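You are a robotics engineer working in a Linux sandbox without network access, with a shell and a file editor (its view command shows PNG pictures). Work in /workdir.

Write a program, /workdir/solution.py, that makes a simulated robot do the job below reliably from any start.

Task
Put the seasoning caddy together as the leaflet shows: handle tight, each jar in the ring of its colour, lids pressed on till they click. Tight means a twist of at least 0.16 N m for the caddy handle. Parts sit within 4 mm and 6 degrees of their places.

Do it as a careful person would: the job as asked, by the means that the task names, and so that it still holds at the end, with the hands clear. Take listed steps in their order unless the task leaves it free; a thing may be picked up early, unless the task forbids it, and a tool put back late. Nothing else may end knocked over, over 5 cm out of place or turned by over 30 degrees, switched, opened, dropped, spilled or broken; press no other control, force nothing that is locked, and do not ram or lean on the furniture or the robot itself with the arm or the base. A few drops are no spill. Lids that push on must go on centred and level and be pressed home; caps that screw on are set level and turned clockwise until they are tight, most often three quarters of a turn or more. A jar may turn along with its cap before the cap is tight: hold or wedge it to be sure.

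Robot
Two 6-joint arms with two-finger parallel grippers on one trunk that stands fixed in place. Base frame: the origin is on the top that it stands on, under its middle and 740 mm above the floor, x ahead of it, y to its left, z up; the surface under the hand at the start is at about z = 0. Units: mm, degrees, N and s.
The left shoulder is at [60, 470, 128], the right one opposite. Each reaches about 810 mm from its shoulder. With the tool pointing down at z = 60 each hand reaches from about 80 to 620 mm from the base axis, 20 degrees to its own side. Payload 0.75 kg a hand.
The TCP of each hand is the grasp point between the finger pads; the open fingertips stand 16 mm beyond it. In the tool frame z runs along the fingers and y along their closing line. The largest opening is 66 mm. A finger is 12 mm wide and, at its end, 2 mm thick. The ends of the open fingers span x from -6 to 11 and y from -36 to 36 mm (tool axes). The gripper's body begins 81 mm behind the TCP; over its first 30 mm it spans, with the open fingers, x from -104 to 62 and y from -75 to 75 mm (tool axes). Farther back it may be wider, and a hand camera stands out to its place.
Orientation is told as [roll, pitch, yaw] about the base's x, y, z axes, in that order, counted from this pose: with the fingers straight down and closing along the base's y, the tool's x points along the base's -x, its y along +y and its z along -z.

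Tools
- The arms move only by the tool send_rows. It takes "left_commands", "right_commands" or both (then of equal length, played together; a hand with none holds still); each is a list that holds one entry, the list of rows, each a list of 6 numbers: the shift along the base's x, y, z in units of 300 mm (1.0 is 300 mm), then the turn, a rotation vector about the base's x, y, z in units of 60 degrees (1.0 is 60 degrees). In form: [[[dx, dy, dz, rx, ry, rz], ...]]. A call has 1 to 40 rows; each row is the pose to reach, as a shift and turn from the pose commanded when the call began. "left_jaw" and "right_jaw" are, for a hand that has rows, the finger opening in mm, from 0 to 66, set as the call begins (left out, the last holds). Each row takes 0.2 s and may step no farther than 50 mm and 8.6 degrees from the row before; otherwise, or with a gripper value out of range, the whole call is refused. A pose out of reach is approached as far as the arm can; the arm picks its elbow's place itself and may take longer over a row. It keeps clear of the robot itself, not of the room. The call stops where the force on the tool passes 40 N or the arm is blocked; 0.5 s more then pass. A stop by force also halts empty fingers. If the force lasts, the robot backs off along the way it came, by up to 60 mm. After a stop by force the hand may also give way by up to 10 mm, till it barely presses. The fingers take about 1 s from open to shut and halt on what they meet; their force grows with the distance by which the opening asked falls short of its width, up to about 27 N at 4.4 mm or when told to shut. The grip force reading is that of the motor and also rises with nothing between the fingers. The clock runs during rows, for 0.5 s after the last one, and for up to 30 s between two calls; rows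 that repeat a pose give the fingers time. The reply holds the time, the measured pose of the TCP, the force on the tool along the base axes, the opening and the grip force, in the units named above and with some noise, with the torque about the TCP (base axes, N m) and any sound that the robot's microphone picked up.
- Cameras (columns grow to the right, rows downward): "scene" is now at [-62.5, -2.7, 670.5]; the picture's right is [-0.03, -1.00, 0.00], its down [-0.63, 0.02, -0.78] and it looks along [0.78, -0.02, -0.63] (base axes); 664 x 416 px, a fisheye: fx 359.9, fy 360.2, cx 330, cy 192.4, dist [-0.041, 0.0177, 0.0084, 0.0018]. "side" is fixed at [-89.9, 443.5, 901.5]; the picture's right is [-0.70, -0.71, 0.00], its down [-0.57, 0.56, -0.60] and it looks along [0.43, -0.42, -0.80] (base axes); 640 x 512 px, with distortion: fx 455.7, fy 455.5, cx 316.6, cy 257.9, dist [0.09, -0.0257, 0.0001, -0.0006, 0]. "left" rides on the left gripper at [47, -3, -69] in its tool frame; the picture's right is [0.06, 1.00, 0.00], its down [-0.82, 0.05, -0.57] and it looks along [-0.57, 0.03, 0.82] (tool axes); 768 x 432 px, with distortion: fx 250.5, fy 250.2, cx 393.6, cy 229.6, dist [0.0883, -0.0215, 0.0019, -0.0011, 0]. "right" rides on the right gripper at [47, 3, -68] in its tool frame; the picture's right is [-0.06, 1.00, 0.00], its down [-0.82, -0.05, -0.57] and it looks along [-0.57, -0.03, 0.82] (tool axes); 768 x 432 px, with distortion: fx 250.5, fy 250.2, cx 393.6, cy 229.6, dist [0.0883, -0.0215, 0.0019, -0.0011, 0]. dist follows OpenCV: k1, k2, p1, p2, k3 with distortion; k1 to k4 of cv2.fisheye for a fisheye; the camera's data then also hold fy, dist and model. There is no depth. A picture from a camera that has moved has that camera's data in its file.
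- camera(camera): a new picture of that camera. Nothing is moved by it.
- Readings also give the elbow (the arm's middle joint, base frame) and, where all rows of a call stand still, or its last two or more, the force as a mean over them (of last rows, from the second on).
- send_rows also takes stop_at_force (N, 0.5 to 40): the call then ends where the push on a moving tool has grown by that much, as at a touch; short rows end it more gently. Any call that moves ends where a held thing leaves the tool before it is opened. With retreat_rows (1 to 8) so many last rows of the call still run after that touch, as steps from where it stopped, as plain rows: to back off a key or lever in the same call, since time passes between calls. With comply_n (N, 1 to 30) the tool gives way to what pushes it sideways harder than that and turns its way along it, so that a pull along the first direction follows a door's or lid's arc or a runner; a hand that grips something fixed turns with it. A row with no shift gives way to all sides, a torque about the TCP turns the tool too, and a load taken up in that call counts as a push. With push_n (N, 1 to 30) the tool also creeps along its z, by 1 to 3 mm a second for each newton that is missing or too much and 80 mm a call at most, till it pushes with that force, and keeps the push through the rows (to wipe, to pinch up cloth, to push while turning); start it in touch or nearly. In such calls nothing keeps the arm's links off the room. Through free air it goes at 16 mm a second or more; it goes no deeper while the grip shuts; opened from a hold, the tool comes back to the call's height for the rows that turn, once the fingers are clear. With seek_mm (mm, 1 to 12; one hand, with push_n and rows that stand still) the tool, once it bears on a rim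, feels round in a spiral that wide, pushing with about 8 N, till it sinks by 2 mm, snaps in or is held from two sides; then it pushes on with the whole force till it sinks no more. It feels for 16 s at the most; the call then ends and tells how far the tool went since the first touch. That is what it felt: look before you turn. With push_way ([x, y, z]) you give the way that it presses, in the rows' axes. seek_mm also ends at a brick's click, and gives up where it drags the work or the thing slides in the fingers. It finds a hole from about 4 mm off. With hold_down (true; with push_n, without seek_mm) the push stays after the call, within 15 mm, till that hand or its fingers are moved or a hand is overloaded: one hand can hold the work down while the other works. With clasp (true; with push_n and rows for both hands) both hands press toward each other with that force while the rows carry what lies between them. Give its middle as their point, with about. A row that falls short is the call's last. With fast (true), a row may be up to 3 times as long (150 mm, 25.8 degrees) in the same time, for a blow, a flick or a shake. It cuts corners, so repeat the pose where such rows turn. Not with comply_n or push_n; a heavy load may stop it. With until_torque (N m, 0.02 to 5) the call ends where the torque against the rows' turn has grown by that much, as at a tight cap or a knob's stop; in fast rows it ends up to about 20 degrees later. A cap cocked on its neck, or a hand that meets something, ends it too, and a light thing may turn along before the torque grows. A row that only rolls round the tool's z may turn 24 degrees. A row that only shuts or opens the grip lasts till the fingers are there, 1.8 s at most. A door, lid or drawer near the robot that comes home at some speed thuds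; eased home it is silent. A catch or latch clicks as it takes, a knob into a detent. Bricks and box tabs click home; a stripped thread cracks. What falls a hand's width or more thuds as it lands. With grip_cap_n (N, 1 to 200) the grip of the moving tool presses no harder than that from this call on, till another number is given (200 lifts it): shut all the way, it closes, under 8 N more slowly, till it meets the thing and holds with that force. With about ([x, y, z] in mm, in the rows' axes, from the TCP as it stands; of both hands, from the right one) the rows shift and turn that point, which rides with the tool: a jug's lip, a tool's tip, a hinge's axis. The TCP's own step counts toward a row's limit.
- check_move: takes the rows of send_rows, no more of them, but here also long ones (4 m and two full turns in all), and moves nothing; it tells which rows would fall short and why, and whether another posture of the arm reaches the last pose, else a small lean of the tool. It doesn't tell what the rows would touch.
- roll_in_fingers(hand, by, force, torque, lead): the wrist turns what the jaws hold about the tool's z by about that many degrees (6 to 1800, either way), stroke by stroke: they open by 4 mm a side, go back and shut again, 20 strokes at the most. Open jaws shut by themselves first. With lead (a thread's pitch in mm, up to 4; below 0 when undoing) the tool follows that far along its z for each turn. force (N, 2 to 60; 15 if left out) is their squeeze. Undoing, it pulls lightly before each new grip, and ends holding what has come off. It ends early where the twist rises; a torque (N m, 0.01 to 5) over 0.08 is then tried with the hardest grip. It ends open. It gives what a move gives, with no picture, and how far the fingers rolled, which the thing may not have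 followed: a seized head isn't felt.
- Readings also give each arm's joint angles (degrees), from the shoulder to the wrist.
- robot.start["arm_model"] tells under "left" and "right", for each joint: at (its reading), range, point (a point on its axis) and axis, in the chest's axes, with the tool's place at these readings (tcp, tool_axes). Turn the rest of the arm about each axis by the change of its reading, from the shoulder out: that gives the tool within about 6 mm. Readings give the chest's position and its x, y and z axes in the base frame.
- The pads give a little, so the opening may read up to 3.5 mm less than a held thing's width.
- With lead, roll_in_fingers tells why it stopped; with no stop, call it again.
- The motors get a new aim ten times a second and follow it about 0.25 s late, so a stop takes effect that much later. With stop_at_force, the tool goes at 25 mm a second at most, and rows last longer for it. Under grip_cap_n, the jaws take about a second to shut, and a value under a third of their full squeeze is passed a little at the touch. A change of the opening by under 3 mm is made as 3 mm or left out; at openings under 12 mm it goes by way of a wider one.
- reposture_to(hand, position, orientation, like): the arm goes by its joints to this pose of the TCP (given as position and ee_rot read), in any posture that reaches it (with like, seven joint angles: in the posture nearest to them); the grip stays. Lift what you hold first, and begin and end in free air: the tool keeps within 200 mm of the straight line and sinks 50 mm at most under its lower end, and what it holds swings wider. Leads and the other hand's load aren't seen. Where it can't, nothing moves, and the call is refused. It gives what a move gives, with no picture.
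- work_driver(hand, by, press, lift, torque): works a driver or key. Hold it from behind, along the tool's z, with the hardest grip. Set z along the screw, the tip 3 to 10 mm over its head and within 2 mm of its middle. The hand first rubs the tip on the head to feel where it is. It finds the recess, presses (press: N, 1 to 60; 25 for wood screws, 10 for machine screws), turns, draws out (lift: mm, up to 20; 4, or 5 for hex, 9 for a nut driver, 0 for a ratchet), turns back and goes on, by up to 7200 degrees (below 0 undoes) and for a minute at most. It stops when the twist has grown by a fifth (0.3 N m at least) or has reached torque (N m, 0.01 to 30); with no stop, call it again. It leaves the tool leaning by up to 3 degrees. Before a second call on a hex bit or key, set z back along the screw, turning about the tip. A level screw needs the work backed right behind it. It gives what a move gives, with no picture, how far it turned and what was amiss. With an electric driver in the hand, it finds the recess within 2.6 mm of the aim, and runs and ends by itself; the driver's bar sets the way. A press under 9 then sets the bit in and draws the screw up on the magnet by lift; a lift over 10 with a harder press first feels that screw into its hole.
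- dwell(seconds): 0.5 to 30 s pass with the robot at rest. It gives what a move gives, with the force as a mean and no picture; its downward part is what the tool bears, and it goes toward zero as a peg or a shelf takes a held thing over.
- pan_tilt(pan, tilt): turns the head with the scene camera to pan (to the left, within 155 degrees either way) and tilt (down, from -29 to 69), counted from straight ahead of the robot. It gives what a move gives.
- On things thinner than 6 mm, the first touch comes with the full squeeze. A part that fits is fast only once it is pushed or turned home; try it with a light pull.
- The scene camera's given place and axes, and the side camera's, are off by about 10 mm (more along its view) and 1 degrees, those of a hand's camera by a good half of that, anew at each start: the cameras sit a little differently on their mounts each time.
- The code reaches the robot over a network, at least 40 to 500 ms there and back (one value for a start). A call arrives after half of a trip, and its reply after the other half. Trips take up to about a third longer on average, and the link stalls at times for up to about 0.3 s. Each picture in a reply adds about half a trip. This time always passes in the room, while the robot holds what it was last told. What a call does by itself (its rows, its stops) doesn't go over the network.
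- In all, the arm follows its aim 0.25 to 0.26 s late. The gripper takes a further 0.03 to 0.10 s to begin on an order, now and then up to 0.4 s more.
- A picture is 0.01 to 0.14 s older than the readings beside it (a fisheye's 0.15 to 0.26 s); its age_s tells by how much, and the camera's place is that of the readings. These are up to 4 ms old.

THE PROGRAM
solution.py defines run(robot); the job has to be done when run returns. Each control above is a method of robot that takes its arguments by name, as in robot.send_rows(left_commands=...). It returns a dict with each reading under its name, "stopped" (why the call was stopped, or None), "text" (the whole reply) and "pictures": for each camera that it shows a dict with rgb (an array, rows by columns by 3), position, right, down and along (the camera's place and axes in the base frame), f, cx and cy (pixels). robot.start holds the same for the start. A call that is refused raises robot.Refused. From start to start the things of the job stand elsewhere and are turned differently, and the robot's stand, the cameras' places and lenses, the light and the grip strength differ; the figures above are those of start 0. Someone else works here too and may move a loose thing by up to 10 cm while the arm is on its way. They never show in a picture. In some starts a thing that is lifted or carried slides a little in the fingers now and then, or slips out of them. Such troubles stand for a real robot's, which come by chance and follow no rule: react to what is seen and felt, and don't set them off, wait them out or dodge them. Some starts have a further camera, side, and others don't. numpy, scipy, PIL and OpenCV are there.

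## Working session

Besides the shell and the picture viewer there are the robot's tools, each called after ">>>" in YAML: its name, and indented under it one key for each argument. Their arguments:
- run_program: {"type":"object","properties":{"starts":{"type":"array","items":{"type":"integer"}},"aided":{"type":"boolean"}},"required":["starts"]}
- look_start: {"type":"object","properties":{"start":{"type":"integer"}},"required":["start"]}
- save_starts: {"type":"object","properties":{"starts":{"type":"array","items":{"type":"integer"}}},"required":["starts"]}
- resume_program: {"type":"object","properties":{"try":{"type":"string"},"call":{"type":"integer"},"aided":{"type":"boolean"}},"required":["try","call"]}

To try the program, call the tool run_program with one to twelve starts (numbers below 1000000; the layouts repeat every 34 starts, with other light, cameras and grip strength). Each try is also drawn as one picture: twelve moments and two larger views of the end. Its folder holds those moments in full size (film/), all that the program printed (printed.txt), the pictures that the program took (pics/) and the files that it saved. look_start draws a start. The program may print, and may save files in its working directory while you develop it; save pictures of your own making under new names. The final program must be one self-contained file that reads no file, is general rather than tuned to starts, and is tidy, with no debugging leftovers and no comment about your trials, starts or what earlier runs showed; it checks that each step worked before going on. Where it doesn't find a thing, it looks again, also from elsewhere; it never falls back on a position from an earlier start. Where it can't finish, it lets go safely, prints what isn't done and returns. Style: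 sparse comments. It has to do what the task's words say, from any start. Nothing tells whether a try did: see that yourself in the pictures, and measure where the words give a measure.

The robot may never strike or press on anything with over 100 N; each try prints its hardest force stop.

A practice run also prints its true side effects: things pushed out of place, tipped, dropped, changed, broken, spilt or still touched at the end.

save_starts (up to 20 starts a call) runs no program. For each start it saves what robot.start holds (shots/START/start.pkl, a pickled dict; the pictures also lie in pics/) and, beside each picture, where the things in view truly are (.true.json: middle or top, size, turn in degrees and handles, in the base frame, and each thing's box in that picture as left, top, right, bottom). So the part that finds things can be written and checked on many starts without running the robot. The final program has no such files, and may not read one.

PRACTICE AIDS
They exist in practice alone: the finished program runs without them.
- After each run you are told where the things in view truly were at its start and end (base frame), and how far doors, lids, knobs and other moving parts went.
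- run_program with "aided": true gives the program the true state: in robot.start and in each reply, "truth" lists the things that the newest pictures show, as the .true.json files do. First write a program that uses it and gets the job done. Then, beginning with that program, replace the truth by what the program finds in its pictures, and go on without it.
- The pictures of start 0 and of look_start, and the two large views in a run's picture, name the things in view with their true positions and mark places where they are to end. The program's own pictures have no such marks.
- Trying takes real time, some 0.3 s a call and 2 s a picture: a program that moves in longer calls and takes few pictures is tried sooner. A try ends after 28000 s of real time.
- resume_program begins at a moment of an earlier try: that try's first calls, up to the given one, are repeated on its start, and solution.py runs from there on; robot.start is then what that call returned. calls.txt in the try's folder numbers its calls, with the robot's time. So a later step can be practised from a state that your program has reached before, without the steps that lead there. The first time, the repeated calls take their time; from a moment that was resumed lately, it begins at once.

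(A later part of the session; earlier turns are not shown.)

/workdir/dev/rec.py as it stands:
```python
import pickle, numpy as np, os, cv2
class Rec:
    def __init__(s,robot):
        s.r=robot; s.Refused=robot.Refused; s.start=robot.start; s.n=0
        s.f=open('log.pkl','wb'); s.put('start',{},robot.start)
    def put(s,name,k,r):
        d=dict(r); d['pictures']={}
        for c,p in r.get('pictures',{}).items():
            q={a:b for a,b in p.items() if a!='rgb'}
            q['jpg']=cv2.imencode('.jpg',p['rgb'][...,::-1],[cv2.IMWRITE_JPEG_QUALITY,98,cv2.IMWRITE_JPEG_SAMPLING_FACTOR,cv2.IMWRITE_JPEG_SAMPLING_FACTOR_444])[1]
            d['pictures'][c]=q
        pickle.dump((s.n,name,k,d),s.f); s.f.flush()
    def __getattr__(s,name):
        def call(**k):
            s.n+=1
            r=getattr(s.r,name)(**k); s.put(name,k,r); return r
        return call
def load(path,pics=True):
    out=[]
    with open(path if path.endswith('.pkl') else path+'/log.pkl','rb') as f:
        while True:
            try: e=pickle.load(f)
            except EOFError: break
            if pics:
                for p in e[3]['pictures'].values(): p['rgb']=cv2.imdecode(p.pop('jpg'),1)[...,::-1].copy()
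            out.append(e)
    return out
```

```bash
cd /workdir && cut -c1-220 runs/010_start5/out.txt
```

```text
0   travel right [290.0 -408.9 250.0] margin 9.58
1   travel left [290.0 408.9 250.0] margin 7.00
5 glance 0.63 [337.9 96.0 26.0] [301.4 -109.0 -10.0] [503.1 -192.8 -0]
5   travel left [421.1 137.3 189.5] margin 7.00
7 sight left plate 0.89 439
7   travel left [215.7 152.7 220.6] margin 7.00
9 sight left plate 0.87 547
9   travel left [416.7 206.0 220.3] margin 7.00
12 sight left plate 0.90 562
12   travel left [237.6 21.2 227.3] margin 7.00
14 sight left plate 0.86 502
14   travel left [276.8 189.3 176.6] margin 7.00
16 sight left plate 0.93 448
16   travel left [384.3 -4.2 195.7] margin 7.00
18 sight left base 0.41 280
18   travel left [197.7 -27.6 196.8] margin 7.00
21 sight left base 0.68 308
21   travel left [290.0 408.9 250.0] margin 7.00
22   travel right [221.6 -242.6 183.2] margin 7.00
24 sight right base 0.69 307
24   travel right [359.9 -114.5 167.0] margin 7.00
26 sight right base 0.73 235
26   travel right [286.9 -257.1 190.1] margin 7.00
28 sight right base 0.72 327
28   travel right [414.2 -182.2 190.6] margin 7.00
30 sight right base 0.90 324
30   travel right [195.9 -218.5 183.2] margin 7.00
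32 sight right base 0.62 314
32   travel right [247.6 37.0 178.9] margin 7.00
34 sight right plate 0.96 488
34   travel right [377.8 -14.4 222.1] margin 7.00
37 sight right plate 0.92 532
37 refit [349.0 20.0 16.0 11.0 10.0 8.0 8.0 7.0 6.0 6.0 5.0 5.0 4.0 4.0 4.0 4.0 3.0 3.0 2.0 1 1] [0 -0.02 0.18 -1.91 -2.3 -6.2 -9.4 2.0 8.3 0.17 -0.15 -0.21 0.01 -0.77 0.13 -0.06 0.01 0] [-0.08 0.24 0.31 -2.0 0.5 0.62 -4
37   travel right [181.3 -208.9 196.8] margin 7.00
39   travel right [331.9 -210.6 196.8] margin 7.00
41   travel right [482.3 -209.8 196.8] margin 7.00
43   travel right [465.3 -411.1 196.8] margin 7.00
45   travel right [305.3 -411.1 196.8] margin 7.00
47   travel right [153.2 -416.6 196.8] margin 7.00
49   travel right [134.0 -586.1 196.8] margin 7.00
51   travel right [294.9 -605.1 196.8] margin 7.00
53   travel right [459.1 -613.8 196.8] margin 7.00
55   travel right [290.0 -408.9 250.0] margin 7.00
56   travel left [188.2 -65.7 204.4] margin 7.00
58   travel left [331.7 -8.6 188.8] margin 7.00
60   travel left [420.8 -13.6 178.0] margin 8.05
62   travel left [474.8 146.0 204.4] margin 7.00
64   travel left [323.0 148.9 204.4] margin 7.00
66   travel left [171.7 149.6 204.4] margin 7.00
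68   travel left [154.8 356.0 204.4] margin 7.00
70   travel left [307.6 351.1 204.4] margin 7.00
72   travel left [461.9 344.4 204.4] margin 7.00
74 refit [376.0 262.0 21.0 20.0 14.0 14.0 13.0 12.0 10.0 9.0 8.0 8.0 7.0 7.0 7.0 7.0 6.0 6.0 6.0 5.0 5.0 5.0 4.0 4.0 4.0 3.0 3.0 3.0 3.0 3.0 2.0 2.0 1 1] [0.01 -0.11 0.2 -1.92 -2.3 -6.2 -9.3 2.1 8.5 0.18 -0.17 -0.21 0.01
74 spoon 0.61 [415.7 -524.4 9.9] 179.72 0.73
74 spoon 0.66 [416.9 -454.8 9.8] 178.57 0.46
74 spoon 0.58 [417.0 -383.9 10.4] 178.40 0.65
74 spoon 0.64 [418.0 -315.2 9.8] -179.26 0.32
74 plate -90.62 base -90.61 ['green', 'orange', 'red', 'white']
74 found spacer  0.95 [444.5 223.7 23.1] 0.64
74 found spacer  0.90 [171.5 229.6 13.6] 0.51
74 found spacer  0.87 [336.1 301.0 13.1] 1.05
74 found spacer  0.84 [520.3 268.2 12.8] 1.82
74 found jar white 0.83 [285.7 -386.0 42.3] 0.50
74 found lid  0.78 [253.3 -279.0 23.5] 1.54
74 found lid  0.77 [247.5 -466.0 23.6] 0.99
74 found lid  0.76 [173.3 -596.1 13.4] 0.42
74 found lid  0.75 [153.6 -263.9 13.3] 0.56
74 found jar red 0.70 [444.3 -236.6 38.7] 12.43
74 found jar orange 0.65 [336.9 -460.5 43.0] 0.69
74 found handle  0.64 [495.1 143.2 11.8] 85.50
74 found jar green 0.50 [266.9 -603.6 32.3] 3.94
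74 plan spacer [171.5 229.6 13.6] 0.51 right hold 18 cost 8.79 0.00 0.00 to [379.7 -214.8 17.9] True
74   travel left [290.0 408.9 250.0] margin 7.00
75   travel right [170.2 225.3 77.1] margin 7.00
77   spot spacer 0.90 [-0.03 -0.53 0.13 0.07 0.39 0.01]
79     arrive [-0.32 -0.21 6.5] 0.38
80     arrive [-0.34 3.2 8.4] 3.26
81     arrive [0.6 0.45 3.4] 0.75
83   closed 14.80 [2.0 -0.06 3.3 0.02 0.28 -0.16]
84   travel right [375.5 -214.7 98.7] margin 7.00
86   load 14.80 [0.75 0.75] [0.18 -0.06 0.68 -0.05 0.08 0.31] [0.14 -0.06 0.74 -0.03 0.09 0.33]
86   caddy 0.63 78 [-1.55 -0.7 0.83 -0.08 0.06 0.19]
87     arrive [-2.6 1.35 -1.22] 2.94
88     arrive [0.65 1.41 -2.2] 1.55
89     arrive [-1.38 0.2 -0.24] 1.39
90     arrive [-1.99 -1.17 0.95] 2.31
91     sink 11 40.95 31.42 [2.9 0.3 2.2] [-0.16 0.17]
92     sink 11 31.42 19.23 [0.9 0 3.3] [1.16 1.16]
93     sink 11 19.23 6.52 [0.5 -0.2 3.6] [2.2 2.2]
94     sink 8.52 6.52 -1.14 [-2.5 0 8.8] [3.0 3.0]
97   spot spacer 0.76 [2.7 3.4 -0.09 0.13 -0.41 -0.04]
97 PUT spacer True 226.20
97 plan spacer [520.3 268.2 12.8] 1.82 left hold 18 cost 7.31 0.01 0.00 to [218.5 -214.1 18.8] True
97   travel right [290.0 -408.9 250.0] margin 7.00
98   travel left [515.8 266.8 76.2] margin 7.00
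100   spot spacer 0.90 [-1.45 -0.71 0.4 -1.38 0.78 -0.04]
102     arrive [-1.47 0.47 -1.16] 1.55
103     arrive [-0.32 1.6 -3.4] 1.63
104     arrive [1.51 -0.05 0.16] 1.51
106   closed 14.50 [-1.07 0.26 0.86 -0.09 0.09 -0.39]
107   travel left [217.7 -211.1 103.2] margin 7.00
109   load 14.50 [0.72 0.72] [-0.49 0.12 0.33 -0.08 0.46 0.55] [-0.53 0.11 0.42 -0.11 0.56 0.59]
109   caddy 0.64 99 [1.83 2.6 -0.7 0 0.14 0.59]
110     arrive [4.5 -0.51 -3.8] 4.53
111     arrive [0.2 2.3 -1.61] 2.29
112     arrive [1.44 0.04 1.17] 1.44
113     arrive [-0.39 -1.28 2.6] 1.33
114     sink 11 42.65 26.01 [1.1 -6.4 0.8] [0.22 0.24]
115     sink 11 26.01 15.67 [0.9 -4.3 3.0] [0.59 -0.25]
116     sink 11 15.67 6.88 [0.5 -3.4 2.5] [0.48 -0.35]
117     sink 8.88 6.88 0.34 [-1.5 8.2 2.5] [0.39 -0.67]
120   spot spacer 0.75 [0.59 -0.71 0.02 -0.08 0.09 0.03]
120 PUT spacer True 269.80
120 plan spacer [336.1 301.0 13.1] 1.05 left hold 14 cost 1.05 0.01 0.00 to [380.6 -51.8 18.1] True
120   travel left [336.2 301.0 77.5] margin 7.00
122   spot spacer 0.83 [-0.1 -0.39 0.15 -0.56 -0.56 0]
124     arrive [-0.94 1.7 -0.5] 1.94
125     arrive [-0.39 0.12 1.12] 0.41
127   closed 14.50 [0.8 0.35 0.07 -0.46 -0.01 -0.25]
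128   travel left [380.6 -50.8 103.2] margin 7.00
130   load 14.50 [0.74 0.69] [0.36 0.13 0.08 -0.07 0.09 0.15] [-1.55 -0.14 5.0 -0.26 3.4 0.87]
130   caddy 0.48 163 [-0.38 -0.87 -0.72 0.07 0.05 -0.34]
131     arrive [-1.56 -0.32 -3.9] 1.59
132     arrive [0.86 2.4 -4.1] 2.50
133     arrive [-0.01 1.89 0.72] 1.89
134     arrive [-0.56 -0.54 -1.84] 0.78
135     sink 11 38.16 32.79 [1 -0.9 2.6] [0.21 -0.1]
136     seek -3.78 .7, 53.2] right_elbow: [-3.0, -486.0, 427.1] left joints allow a turn about the tool's z of: [130.0, -210.0] the left tool went since the first touch: [0.1, 0.1, -4.2] chest position: [0.1, 0.0, 128.1]
137     sink -1.78 -3.78 -3.90 [5.8 -7.9 4.5] [-0.15 1.22]
140   spot spacer 0.77 [-0.59 4.2 0.3 0.04 -0.01 0]
140 PUT spacer True 321.40
140 plan spacer [444.5 223.7 23.1] 0.64 left hold 11 cost 0.00 0.00 0.00 to [220.7 -52.6 17.4] True
140   travel left [445.1 220.7 87.1] margin 7.00
142   spot spacer 0.65 [-1.82 -0.94 -0.11 -2.0 4.0 0.53]
144     arrive [-0.15 -1.53 -0.46] 1.54
145     arrive [0.66 -0.33 2.5] 0.74
147   closed 14.50 [0.46 -0.12 0.35 -0.17 0.01 0.03]
148   travel left [219.5 -54.8 102.0] margin 7.00
150   load 14.50 [0.69 0.69] [-0.14 0.36 -0.32 0.47 -0.36 -0.03] [-0.16 0.34 -0.28 0.38 -0.33 -0.21]
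150   caddy 0.60 162 [2.4 0.83 0.07 -0.06 -0.01 2.3]
151     arrive [2.7 3.5 -3.6] 4.43
152     arrive [0.38 0.44 -2.9] 0.58
153     sink 11 37.14 27.93 [-0.4 -0.3 2.4] [1.13 1.57]
154     sink 11 27.93 18.33 [-0.7 -0.7 2.8] [1.13 1.59]
155     sink 11 18.33 9.44 [-0.3 0.2 2.2] [1.45 1.79]
156     sink 11 9.44 0.54 [-0.5 -0.7 6.9] [1.06 1.6]
159   spot spacer 0.68 [-0.13 0.54 0.08 -1.96 2.4 -0.01]
159 PUT spacer True 351.30
159 plan plate [328.1 105.8 22.7] 0.00 right hold 3 cost 0.39 0.00 0.00 to [302.9 -132.0 51.4] True
159   travel left [290.0 408.9 250.0] margin 7.00
160   travel right [327.6 59.5 91.3] margin 7.00
162   spot plate 0.62 [0.16 -0.12 0.03 0.02 -0.06 0.03]
164     arrive [1.1 -1.38 0.08] 1.77
165     arrive [-0.4 0.35 1.36] 0.53
167   closed 29.00 [-1.68 -2.8 3.1 0.33 -0.37 -0.05]
168   travel right [304.7 -179.5 93.6] margin 7.00
170   load 29.00 [0.51 0.51] [0.16 0.11 1.49 -0.46 0.26 0.86] [0.17 0.13 1.49 -0.46 0.26 0.88]
170   caddy 0.00 0 [0 0 0 0 0 0]
171     arrive [-0.54 1.1 -0.75] 1.34
172     arrive [0.31 -0.57 1.02] 0.86
173     arrive [0.53 0.01 -0.27] 0.60
174     sink 11 21.73 9.93 [0.2 0.7 2.1] [0.74 0.2]
175     sink 11 9.93 7.05 [-2.4 -3.7 17.3] [0.59 1.25]
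176     seek -3.93  went since the first touch: [-0.9, -2.7, -12.5] chest position: [0.1, 0.0, 128.1] chest axes: [[1.0, 0.0, 0.0], [0.0, 1.0, 0.0], [0.0, 0.0, 1.0]] head pan, tilt: [0.1, 57.9] stopped in row 1 (right ha
177     sink -1.93 -3.93 -2.99 [0.5 -0.5 -3.5] [0.13 -1.44]
180   spot plate 0.57 [0.15 -1.67 -1.28 0.24 -0.06 -0.77]
180 PUT plate True 398.70
180 plan handle [495.1 143.2 11.8] 85.50 left hold 1 cost 26.96 7.39 0.00 to [125.0 0 0] False
180   travel right [290.0 -408.9 250.0] margin 7.00
181   travel left [522.0 164.6 72.8] margin -inf
181 RETRY no free way for the hand
183   travel left [419.1 111.8 201.1] margin 7.00
185   travel left [513.5 219.0 202.7] margin 7.00
187   travel left [464.9 127.9 214.6] margin 7.00
189 found handle  0.57 [494.9 142.9 11.3] 84.71
189 plan handle [494.9 142.9 11.3] 84.71 left hold 1 cost 25.45 5.89 0.00 to [125.0 0 0] False
189   travel left [521.6 164.3 72.7] margin 7.00
191   spot handle 0.33 [-0.27 -0.67 0.71 -0.38 0.48 -0.31]
193     arrive [-10.7 10.0 -6.5] 14.63
194     arrive [-10.8 10.0 -6.6] 14.71
195     arrive [-10.7 10.0 -6.5] 14.64
196   closed 26.10 [-0.14 -6.6 5.2 -0.25 0.02 -1.75]
197   travel left [129.0 0 101.2] margin 7.00
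199   load 25.80 [0.04 0.53] [-0.07 -0.34 -0.78 -0.03 0.58 0.77] [4.1 -0.34 -11.6 -0.13 14.9 -0.3]
200     arrive [-15.8 3.6 4.7] 16.17
201     arrive [1.81 6.5 -17.9] 6.71
202     arrive [-3.4 8.5 -18.0] 9.12
203     arrive [-7.4 9.3 -18.0] 11.89
204     sink -11.96 -13.96 -14.02 [3.4 -8.6 1.4] [-8.9 11.9]
207   spot handle 0.09 [6.0 -2.9 -0 -0.68 0.97 0.04]
207 RETRY the handle didn't stay where it was put
209   travel left [157.1 -10.5 214.6] margin 7.17
211   travel left [186.3 91.5 187.2] margin 7.00
213   travel left [290.0 408.9 250.0] margin 7.00
214   travel right [190.4 -43.2 195.1] margin 7.00
216 found handle  0.72 [137.1 10.8 12.6] 84.83
216 plan handle [137.1 10.8 12.6] 84.83 left hold 1 cost 21.98 2.42 0.00 to [125.0 0 0] False
216   travel right [290.0 -408.9 250.0] margin 7.00
217   travel left [170.9 5.2 74.0] margin 7.00
220   spot handle 0.44 [-0.09 -0.17 -0.01 -0 -0.03 0.03]
222     arrive [-0.28 1.12 -3.8] 1.15
223     arrive [-1.07 0.89 -3.2] 1.40
224     arrive [-1.27 0.88 -3.6] 1.55
225   closed 26.10 [-2.4 1.83 7.4 -0.46 -0.26 0.03]
226   travel left [128.6 0 97.9] margin 7.00
228   load 26.10 [0.44 0.41] [-1.1 0.57 0.62 0.16 -0.59 0.79] [2.6 0.04 -0.66 -0 13.2 1.03]
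229     arrive [-8.1 6.8 -3.1] 10.53
230     arrive [-9.2 5.3 -3.7] 10.62
231     arrive [-10.3 4.8 -3.8] 11.34
232     arrive [-12.3 4.0 -4.1] 12.92
233     sink 1.93 -0.07 -29.85 [-0.8 0.3 16.8] [-15.7 20.7]
236   spot handle 0.07 [-1.64 -5.8 -0 0.2 -0.14 -0]
236 RETRY the handle didn't stay where it was put
238   travel left [157.1 -10.5 214.6] margin 7.00
240   travel left [186.3 91.5 187.2] margin 7.00
242   travel left [290.0 408.9 250.0] margin 7.00
243   travel right [190.4 -43.2 195.1] margin 7.00
245 found handle  0.72 [109.5 2.1 11.9] 85.68
245 RETRY no hold on the handle gets it to its place
245   travel left [290.0 408.9 250.0] margin 15.77
246   travel right [290.0 -408.9 250.0] margin 7.00
247 mem 322 cpu 44.00
```

View /workdir/runs/010_start5/film.png

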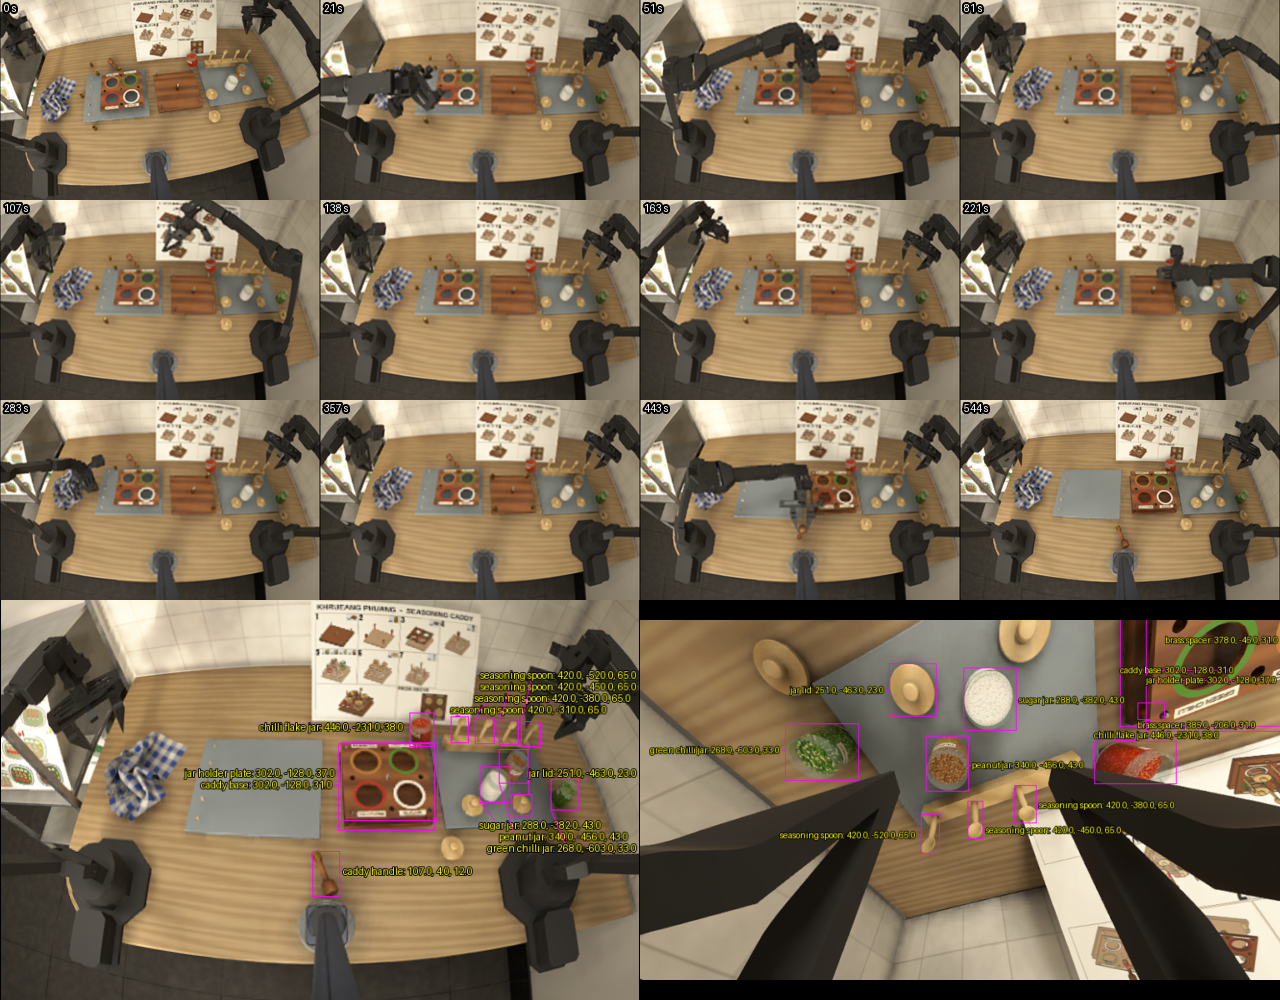

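```bash
cd /workdir && cat > dev/calls.py <<'E'
import sys; sys.path.insert(0,'/workdir/dev')
from rec import load
import re, numpy as np
run=sys.argv[1]; a,b=int(sys.argv[2]),int(sys.argv[3])
for n,name,k,r in load(run,False):
    if a<=n<=b:
        side='left' if 'left_commands' in k or k.get('hand')=='left' else 'right'
        kk={x:(len(y[0]) if x.endswith('commands') else y) for x,y in k.items()}
        t=[l for l in r['text'].split('\n') if not re.match(r'(left_|right_|clock|chest|head|left joints|right joints)',l)]
        print(n,name,kk,*( [r['clock'],r[side+'_position'],r[side+'_joint angles'],r[side+'_contact_force'],r[side+'_width']] if 'clock' in r and side+'_position' in r else []),' | '.join(t)[:400] if name!='camera' else '')
E
python3 dev/calls.py runs/010_start5 190 206; python3 dev/calls.py runs/010_start5 226 235;  python3 dev/calls.py runs/010_start5 134 138; python3 dev/calls.py runs/010_start5 174 178; sed -n '/^7[0-9] plan/,$p' runs/010_start2/out.txt | cut -c1-200 | tail -60
```

```text
190 send_rows {'left_commands': 15, 'left_jaw': 48.0} 425.6 [506.8, 191.9, 46.4] [23.5, 55.8, 0.0, 39.2, 23.2, 102.8, -124.6] [-11.3, 4.9, -0.1] 48.1 
191 camera {'camera': 'left'} 
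192 send_rows {'left_commands': 3} 427.2 [506.6, 182.9, 18.4] [24.0, 58.3, 0.0, 40.0, 24.0, 99.4, -122.0] [-3.9, 3.3, 7.9] 48.1 
193 send_rows {'left_commands': 5} 428.9 [507.0, 182.8, 18.3] [23.9, 58.5, 0.0, 39.8, 24.6, 99.5, -122.3] [-9.7, 5.6, 19.0] 47.0 
194 send_rows {'left_commands': 5} 430.6 [506.9, 182.8, 18.2] [23.9, 58.5, 0.0, 39.9, 24.5, 99.5, -122.4] [2.5, 2.2, 19.9] 46.7 
195 send_rows {'left_commands': 5} 432.3 [507.0, 182.8, 18.3] [23.9, 58.5, 0.0, 39.7, 24.5, 99.6, -122.2] [-9.7, 7.2, 19.2] 47.0 
196 send_rows {'left_commands': 1, 'left_jaw': 0.0} 433.6 [511.2, 176.4, 17.1] [24.2, 59.2, 0.0, 38.5, 24.9, 98.6, -122.2] [8.8, -2.6, 15.5] 26.1 
197 send_rows {'left_commands': 5} 435.3 [493.9, 183.1, 34.8] [24.6, 55.5, 0.0, 42.7, 24.0, 101.2, -119.4] [-0.1, -0.8, -3.0] 26.1 
198 send_rows {'left_commands': 33} 442.6 [119.9, 12.2, 81.2] [63.3, 43.0, 0.0, 72.2, 50.7, 99.8, 51.4] [1.9, 0.3, 9.0] 25.8 
199 camera {'camera': 'left'} 
200 send_rows {'left_commands': 7} 445.1 [112.3, 14.2, 77.1] [68.1, 34.8, 0.0, 77.5, 37.5, 88.4, 53.5] [-1.3, 2.5, 22.3] 26.4 
201 send_rows {'left_commands': 5} 446.8 [128.9, 15.3, 54.8] [66.5, 37.7, 0.0, 76.9, 36.4, 87.6, 53.1] [2.0, 0.7, 17.3] 20.0 
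202 send_rows {'left_commands': 5} 448.6 [123.4, 16.7, 54.7] [67.3, 37.5, 0.0, 76.9, 35.6, 87.9, 53.2] [2.3, 1.0, 12.7] 20.0 
203 send_rows {'left_commands': 5} 450.3 [119.5, 17.4, 54.8] [67.7, 37.4, 0.0, 77.2, 35.7, 87.9, 53.2] [3.7, -3.2, 9.3] 20.0 
204 send_rows {'left_commands': 4} 451.8 [118.2, 19.9, 54.7] [67.5, 36.4, 0.0, 79.2, 36.5, 86.6, 53.6] [3.4, -8.6, 1.4] 20.0 
205 send_rows {'left_commands': 1, 'left_jaw': 48.0} 453.1 [117.5, 21.9, 53.7] [67.6, 36.4, 0.0, 79.4, 36.1, 86.7, 53.7] [1.2, -4.3, -0.3] 48.1 
206 send_rows {'left_commands': 5} 454.8 [113.2, 32.2, 80.8] [67.6, 32.5, 0.0, 80.8, 36.0, 89.3, 57.5] [0.7, -1.4, -3.2] 48.1 
226 send_rows {'left_commands': 5} 499.7 [170.0, 19.6, 44.3] [66.7, 40.5, 0.0, 69.2, 22.7, 91.0, -132.0] [0.7, -0.4, -4.2] 26.1 
227 send_rows {'left_commands': 37} 507.8 [134.0, 14.7, 92.3] [61.6, 40.6, 0.0, 73.2, 50.0, 98.8, 47.9] [-0.9, -1.5, 2.8] 26.1 
228 camera {'camera': 'left'} 
229 send_rows {'left_commands': 5} 509.8 [123.8, 16.3, 76.8] [63.4, 41.7, 0.0, 73.3, 47.6, 98.0, 50.0] [2.0, -1.1, 14.8] 26.1 
230 send_rows {'left_commands': 5} 511.5 [123.1, 14.4, 76.1] [63.6, 42.3, 0.0, 72.5, 47.8, 98.5, 50.5] [-0.3, 2.0, 22.2] 26.1 
231 send_rows {'left_commands': 5} 513.2 [122.3, 14.1, 76.0] [63.6, 42.5, 0.0, 72.2, 48.0, 98.7, 50.3] [0.8, 0.1, 23.6] 26.4 
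232 send_rows {'left_commands': 5} 514.9 [120.6, 13.6, 75.7] [63.8, 42.5, 0.0, 72.5, 48.2, 98.5, 50.0] [1.2, 0.2, 25.3] 26.4 
233 send_rows {'left_commands': 2} 516.0 [116.8, 25.8, 46.5] [64.0, 44.2, 0.0, 75.4, 46.4, 96.9, 49.1] [-0.8, 0.3, 16.8] 8.4 
234 send_rows {'left_commands': 1, 'left_jaw': 48.0} 517.5 [116.8, 25.9, 46.3] [64.0, 44.2, 0.0, 75.4, 46.3, 96.9, 49.1] [0.7, -1.0, 15.0] 48.1 
235 send_rows {'left_commands': 5} 519.2 [112.4, 36.1, 61.1] [64.0, 41.9, 0.0, 77.4, 46.5, 98.9, 52.7] [1.7, -3.4, -3.7] 48.1 
134 send_rows {'left_commands': 5} 296.7 [381.1, -42.8, 80.1] [55.7, 50.1, 0.0, 39.7, 6.8, 79.7, -41.4] [8.8, -13.8, -0.7] 14.5 
135 send_rows {'left_commands': 4} 298.2 [381.8, -42.3, 74.7] [55.6, 49.8, 0.0, 41.4, 7.0, 78.2, -41.5] [1.0, -0.9, 2.6] 14.5 
136 send_rows {'seek_mm': 4, 'push_n': 8, 'push_way': [0, 0, -1], 'left_commands': 1} 317.5 [382.2, -42.4, 37.8] [55.6, 48.4, 0.0, 51.6, 7.5, 67.0, -43.1] [10.3, -12.9, 9.2] 14.5 the left tool went since the first touch: [0.1, 0.1, -4.2]
137 send_rows {'left_commands': 2} 318.6 [380.5, -40.6, 37.8] [55.6, 48.4, 0.0, 51.5, 7.5, 67.8, -42.5] [5.8, -7.9, 4.5] 14.5 
138 send_rows {'left_commands': 1, 'left_jaw': 36.0} 319.7 [377.7, -38.2, 32.9] [55.7, 48.4, 0.0, 52.4, 7.4, 67.7, -42.4] [4.4, -5.0, 3.1] 36.2 
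174 send_rows {'right_commands': 4} 381.9 [303.7, -172.7, 67.7] [47.1, 8.8, 0.0, 111.2, 8.6, 54.7, 129.7] [0.2, 0.7, 2.1] 29.0 
175 send_rows {'right_commands': 4} 383.4 [303.7, -171.7, 64.5] [47.1, 9.0, 0.0, 111.7, 8.8, 53.6, 129.4] [-2.4, -3.7, 17.3] 29.0 
176 send_rows {'seek_mm': 4, 'push_n': 8, 'push_way': [0, 0, -1], 'right_commands': 1} 394.8 [303.2, -174.7, 52.3] [46.8, 8.9, 0.0, 114.9, 9.5, 48.8, 128.7] [1.4, 0.7, 2.8] 28.7 the right tool went since the first touch: [-0.9, -2.7, -12.5] | stopped in row 1 (right hand): it sank and bears again, or is held from two sides; the commanded pose is now the measured one
177 send_rows {'right_commands': 2} 395.9 [303.0, -174.6, 53.4] [46.9, 8.9, 0.0, 114.6, 9.5, 49.2, 129.0] [0.5, -0.5, -3.5] 28.7 
178 send_rows {'right_commands': 1, 'right_jaw': 52.0} 397.0 [303.3, -174.5, 53.7] [46.9, 8.8, 0.0, 114.6, 9.4, 49.2, 129.1] [-0.9, -0.9, -3.0] 51.6 
144   travel right [339.0 -429.8 205.9] margin 7.00
146   travel right [179.0 -429.8 205.9] margin 7.00
148   travel right [179.0 -639.8 205.9] margin 7.00
150   travel right [339.0 -639.8 205.9] margin 0.04
152   travel right [499.0 -639.8 205.9] margin 7.00
154   travel right [290.0 -408.9 250.0] margin 7.00
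155   travel left [179.4 -39.6 207.6] margin 7.00
157   travel left [363.9 8.8 197.5] margin 7.00
159   travel left [469.0 30.9 191.7] margin 7.00
161   travel left [500.6 232.8 195.7] margin 7.00
163   travel left [339.4 170.4 207.6] margin 7.00
165   travel left [179.4 170.4 207.6] margin 7.00
167   travel left [179.4 380.4 207.6] margin 7.00
169   travel left [339.4 380.4 207.6] margin 7.00
171   travel left [499.4 380.4 207.6] margin 7.00
173   travel left [169.8 -66.3 191.7] margin 7.00
175   travel left [248.0 -101.3 185.6] margin 7.00
177   travel left [346.6 -106.0 145.0] margin 7.00
179   travel left [386.0 16.0 173.7] margin 7.00
181   travel left [250.2 40.4 190.6] margin 7.00
183   travel left [138.8 92.2 203.5] margin 7.00
185   travel left [90.2 250.4 190.6] margin 7.00
187   travel left [264.9 205.9 185.6] margin 7.00
189   travel left [424.9 205.9 185.6] margin 7.00
191   travel left [290.0 408.9 250.0] margin 7.00
192   travel right [161.0 -133.5 205.9] margin 7.00
194   travel right [321.0 -133.5 205.9] margin 7.00
196   travel right [481.0 -133.5 205.9] margin 7.00
198   travel right [481.0 -343.5 205.9] margin 7.00
200   travel right [321.0 -343.5 205.9] margin 7.00
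202   travel right [161.0 -343.5 205.9] margin 7.00
204   travel right [105.1 -613.7 183.9] margin -0.89
206   travel right [265.1 -613.7 183.9] margin -13.69
206   travel right [425.1 -613.7 183.9] margin -54.48
206 RETRY no hold on the spacer gets it to its place
208   travel right [234.9 -159.7 183.9] margin -28.70
208   travel right [409.3 -204.3 189.0] margin -19.10
208   travel right [496.9 -217.7 205.9] margin -41.85
208   travel right [499.0 -429.8 205.9] margin -48.79
208   travel right [409.3 -414.3 189.0] margin -27.23
208   travel right [234.9 -369.7 183.9] margin -13.77
208   travel right [179.0 -639.8 205.9] margin -0.53
210   travel right [339.0 -639.8 205.9] margin 2.71
212   travel right [499.0 -639.8 205.9] margin 4.40
214   travel right [290.0 -408.9 250.0] margin 7.00
215   travel left [179.4 -39.6 207.6] margin 7.00
217   travel left [363.9 8.8 197.5] margin 7.00
219   travel left [469.0 30.9 191.7] margin 7.00
221   travel left [500.6 232.8 195.7] margin 7.00
223   travel left [339.4 170.4 207.6] margin 7.00
225   travel left [179.4 170.4 207.6] margin 7.00
227   travel left [179.4 380.4 207.6] margin 7.00
229   travel left [339.4 380.4 207.6] margin 7.00
231   travel left [499.4 380.4 207.6] margin 7.00
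233 found spacer  0.39 [327.3 -246.7 7.8] 90.91
233 RETRY no hold on the spacer gets it to its place
235 RETRY no hold on the spacer gets it to its place
235   travel left [290.0 408.9 250.0] margin 7.00
236   travel right [290.0 -408.9 250.0] margin 17.50
237 mem 313 cpu 43.10
```

```bash
cd /workdir && grep -v travel runs/010_start2/out.txt | cut -c1-200 | tail -n +15 | head -70; python3 dev/calls.py runs/010_start2 76 86; head -c 1500 runs/010_start2/calls.txt | tail -n 8
```

```text
37 sight right plate 0.88 506
37 refit [51.0 22.0 10.0 10.0 7.0 7.0 7.0 6.0 6.0 5.0 4.0 3.0 2.0 2.0 2.0 0 0] [0.13 0.1 -0.13 -1.25 -0.76 -1.92 -1.44 0.67 8.2 0.46 -0.05 -0.07 0.18 -0.94 -0.07 -0.03 -0.06 0] [0.68 -0.15 0.05 -3.3 0
74 refit [48.0 27.0 25.0 22.0 21.0 18.0 13.0 13.0 11.0 10.0 9.0 9.0 7.0 7.0 6.0 5.0 4.0 4.0 4.0 4.0 3.0 3.0 3.0 3.0 3.0 3.0 2.0 2.0 2.0 2.0 2.0 1 1 1] [0.11 0.05 -0.01 -1.22 -0.83 -1.9 -1.37 0.63 8.4 
74 spoon 0.59 [418.2 -523.0 9.7] 179.93 0.45
74 spoon 0.54 [418.6 -454.2 10.0] 113.71 0.55
74 spoon 0.65 [418.8 -383.3 10.0] -178.67 0.22
74 spoon 0.70 [419.6 -313.8 10.2] -177.82 0.51
74 plate -90.27 base -92.05 ['green', 'orange', 'red', 'white']
74 found spacer  0.99 [230.8 230.6 22.9] 0.48
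74 found spacer  0.99 [161.8 17.9 13.1] 0.25
74 found spacer  0.88 [161.4 312.9 13.3] 0.38
74 found lid  0.75 [215.5 -452.0 23.3] 0.55
74 found jar orange 0.73 [338.0 -458.9 42.7] 0.46
74 found lid  0.73 [176.3 -287.2 15.1] 5.09
74 found jar white 0.72 [357.1 -371.5 42.8] 0.51
74 found lid  0.70 [190.4 -373.0 21.2] 24.65
74 found lid  0.70 [341.0 -532.9 23.5] 0.82
74 found jar red 0.69 [498.8 -433.9 32.4] 0.40
74 found handle  0.56 [512.6 236.9 12.4] 85.25
74 found spacer  0.53 [212.9 -24.9 7.2] 91.00
74 found jar green 0.52 [262.0 -635.5 34.2] 2.37
74 plan spacer [161.8 17.9 13.1] 0.25 right hold 11 cost 0.00 0.00 0.00 to [336.0 -219.0 18.1] True
77   spot spacer 0.86 [0.42 -0.09 -0.01 0.21 -0.14 0.02]
79     arrive [-0.78 0.27 0.15] 0.83
81   closed 14.90 [0.3 -0.48 0.49 0.1 0.12 0.12]
84   load 14.90 [0.79 0.79] [0.01 -0.03 -0.01 0.17 -0.73 0.02] [-0.04 -0.03 0.09 0.15 -0.67 0.03]
84   caddy 0.71 188 [0.14 0.08 0.25 0.03 -0.08 0.04]
85     arrive [0.28 -0.19 -0.17] 0.34
86     sink 11 39.83 29.03 [0.5 1.5 2.1] [-0.08 -0.65]
87     sink 11 29.03 18.45 [0.4 1.3 3.4] [0.19 -0.94]
88     sink 11 18.45 8.27 [0.4 0.8 2.9] [0.74 -0.83]
89     sink 10.27 8.27 0.09 [0.3 0.6 8.7] [0.59 -0.9]
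92   spot spacer 0.63 [2.7 -3.0 -0.02 1.7 -0.66 0.02]
92 PUT spacer True 228.80
92 plan spacer [230.8 230.6 22.9] 0.48 left hold 18 cost 6.52 0.00 0.00 to [176.3 -213.2 18.4] True
95   spot spacer 0.91 [-0.25 -0.28 0.2 -0.18 0.46 0]
97     arrive [0.01 -0.53 -0.32] 0.53
99   closed 14.90 [-0.16 0.74 -0.3 -0.05 0.07 -0.18]
102   load 14.90 [0.77 0.76] [0.54 0.06 -0.21 0.01 -1.11 -0.08] [-2.7 -0.18 7.8 -0.11 12.1 0.75]
102   caddy 0.81 80 [-0.35 0.31 0.27 0.09 -0.03 0.04]
103     arrive [4.8 0.3 1.51] 4.77
104     arrive [-0.35 0.4 -2.9] 0.53
105     sink 11 37.08 23.69 [0.3 -1.2 2.5] [-0.9 -0]
106     sink 11 23.69 10.17 [0.5 -2.0 2.0] [-0.82 -0.46]
107     sink 11 10.17 -0.42 [1 -2.2 6.8] [-0.51 -1.26]
110   spot spacer 0.73 [-0.48 -0.81 -0.05 -0.54 -0.13 -0.01]
110 PUT spacer True 265.90
110 plan spacer [161.4 312.9 13.3] 0.38 left hold 13 cost 0.48 0.00 0.00 to [341.5 -58.6 18.7] True
112   spot spacer 0.92 [-0.02 0.09 0.07 -0.2 -0.49 -0.02]
114     arrive [-0.69 0.38 -0.12] 0.79
116   closed 14.90 [1.23 -0.53 0.02 0.25 0.12 0.26]
119   load 14.90 [0.76 0.76] [0.24 0.02 0.24 -0.05 -0.16 0.07] [0.28 0.02 0.17 -0.05 -0.22 0.08]
119   caddy 0.77 215 [-0.45 -0.87 -0.95 -0.04 -0.07 0.23]
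120     arrive [0.26 -0.35 1.07] 0.43
121     sink 11 41.07 29.57 [2.6 -5.6 0.8] [0.04 0.09]
122     sink 11 29.57 16.26 [0.7 -1.4 2.2] [-0.13 0.38]
123     sink 11 16.26 2.95 [0.9 -2.2 1.8] [-0.34 0.8]
124     sink 4.95 2.95 0.47 [2.3 -5.0 10.8] [0.21 -0.46]
127   spot spacer 0.71 [0.72 -0.71 0.28 0.2 -0.23 0.02]
127 PUT spacer True 298.80
127 RETRY no hold on the spacer gets it to its place
206 RETRY no hold on the spacer gets it to its place
233 found spacer  0.39 [327.3 -246.7 7.8] 90.91
233 RETRY no hold on the spacer gets it to its place
235 RETRY no hold on the spacer gets it to its place
237 mem 313 cpu 43.10
76 send_rows {'right_commands': 24, 'right_jaw': 36.0} 203.9 [156.1, 21.3, 75.0] [77.8, 32.0, 0.0, 72.8, 2.8, 75.0, -72.0] [-0.2, 1.8, 1.9] 35.9 
77 camera {'camera': 'right'} 
78 send_rows {'right_commands': 3} 206.0 [156.8, 20.5, 40.9] [77.8, 33.6, 0.0, 76.8, 2.8, 68.7, -71.7] [1.3, 1.8, 2.1] 35.9 
79 send_rows {'right_commands': 5} 207.9 [155.1, 21.2, 30.2] [78.0, 34.4, 0.0, 77.5, 2.9, 67.2, -71.9] [0.1, 1.1, 2.6] 35.9 
80 send_rows {'right_commands': 2} 209.2 [155.5, 21.7, 26.7] [77.9, 34.8, 0.0, 77.5, 2.9, 66.8, -71.9] [0.7, 2.0, 2.9] 35.9 
81 send_rows {'right_commands': 1, 'right_jaw': 0.0} 210.7 [156.4, 21.2, 26.5] [77.9, 34.8, 0.0, 77.6, 2.6, 66.8, -71.6] [-1.0, -0.3, 4.2] 14.9 
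82 send_rows {'right_commands': 5} 212.6 [155.8, 21.7, 72.0] [78.0, 32.1, 0.0, 73.1, 2.7, 74.3, -71.7] [-1.0, -0.5, -4.7] 14.9 
83 send_rows {'right_commands': 13} 216.1 [331.2, -211.6, 105.9] [42.0, 6.7, 0.0, 105.5, 3.2, 67.0, -76.0] [0.1, 0.0, 2.5] 14.9 
84 camera {'camera': 'right'} 
85 send_rows {'right_commands': 5} 218.7 [332.8, -211.9, 85.0] [42.3, 8.9, 0.0, 106.9, 2.3, 64.2, -75.4] [0.7, 0.7, 3.1] 14.9 
86 send_rows {'right_commands': 4} 220.4 [332.6, -212.5, 74.2] [42.3, 9.8, 0.0, 108.0, 2.3, 62.2, -75.4] [0.5, 1.5, 2.1] 14.9 
72 171.1 s camera
73 173.6 s send_rows
74 174.0 s camera
75 197.8 s send_rows
76 203.9 s send_rows
77 204.3 s camera
78 206.0 s send_rows
79 207.9 s send_r
```

```bash
cd /workdir && cat > dev/pics.py <<'E'
import sys; sys.path.insert(0,'/workdir/dev')
from rec import load
import cv2, numpy as np
run=sys.argv[1]; scale=float(sys.argv[2]); ns=[int(a) for a in sys.argv[3:]]
ims=[]
for n,name,k,r in load(run,False):
    if n in ns and r['pictures']:
        p=list(r['pictures'].values())[0]; im=cv2.imdecode(p['jpg'],1); im=(255*(im/255.)**.8).astype(np.uint8)
        im=cv2.resize(im,(int(768*scale),int(432*scale)),interpolation=cv2.INTER_AREA); cv2.putText(im,str(n),(3,14),0,.5,(0,255,255)); ims.append(im)
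cols=max(1,int(2/scale+.01))
while len(ims)%cols: ims.append(0*ims[0])
cv2.imwrite('/workdir/view/a.png',np.vstack([np.hstack(ims[i:i+cols]) for i in range(0,len(ims),cols)]))
E
python3 dev/pics.py runs/010_start5 0.85 191 199 207 220 228 236
```

```text
(no output)
```

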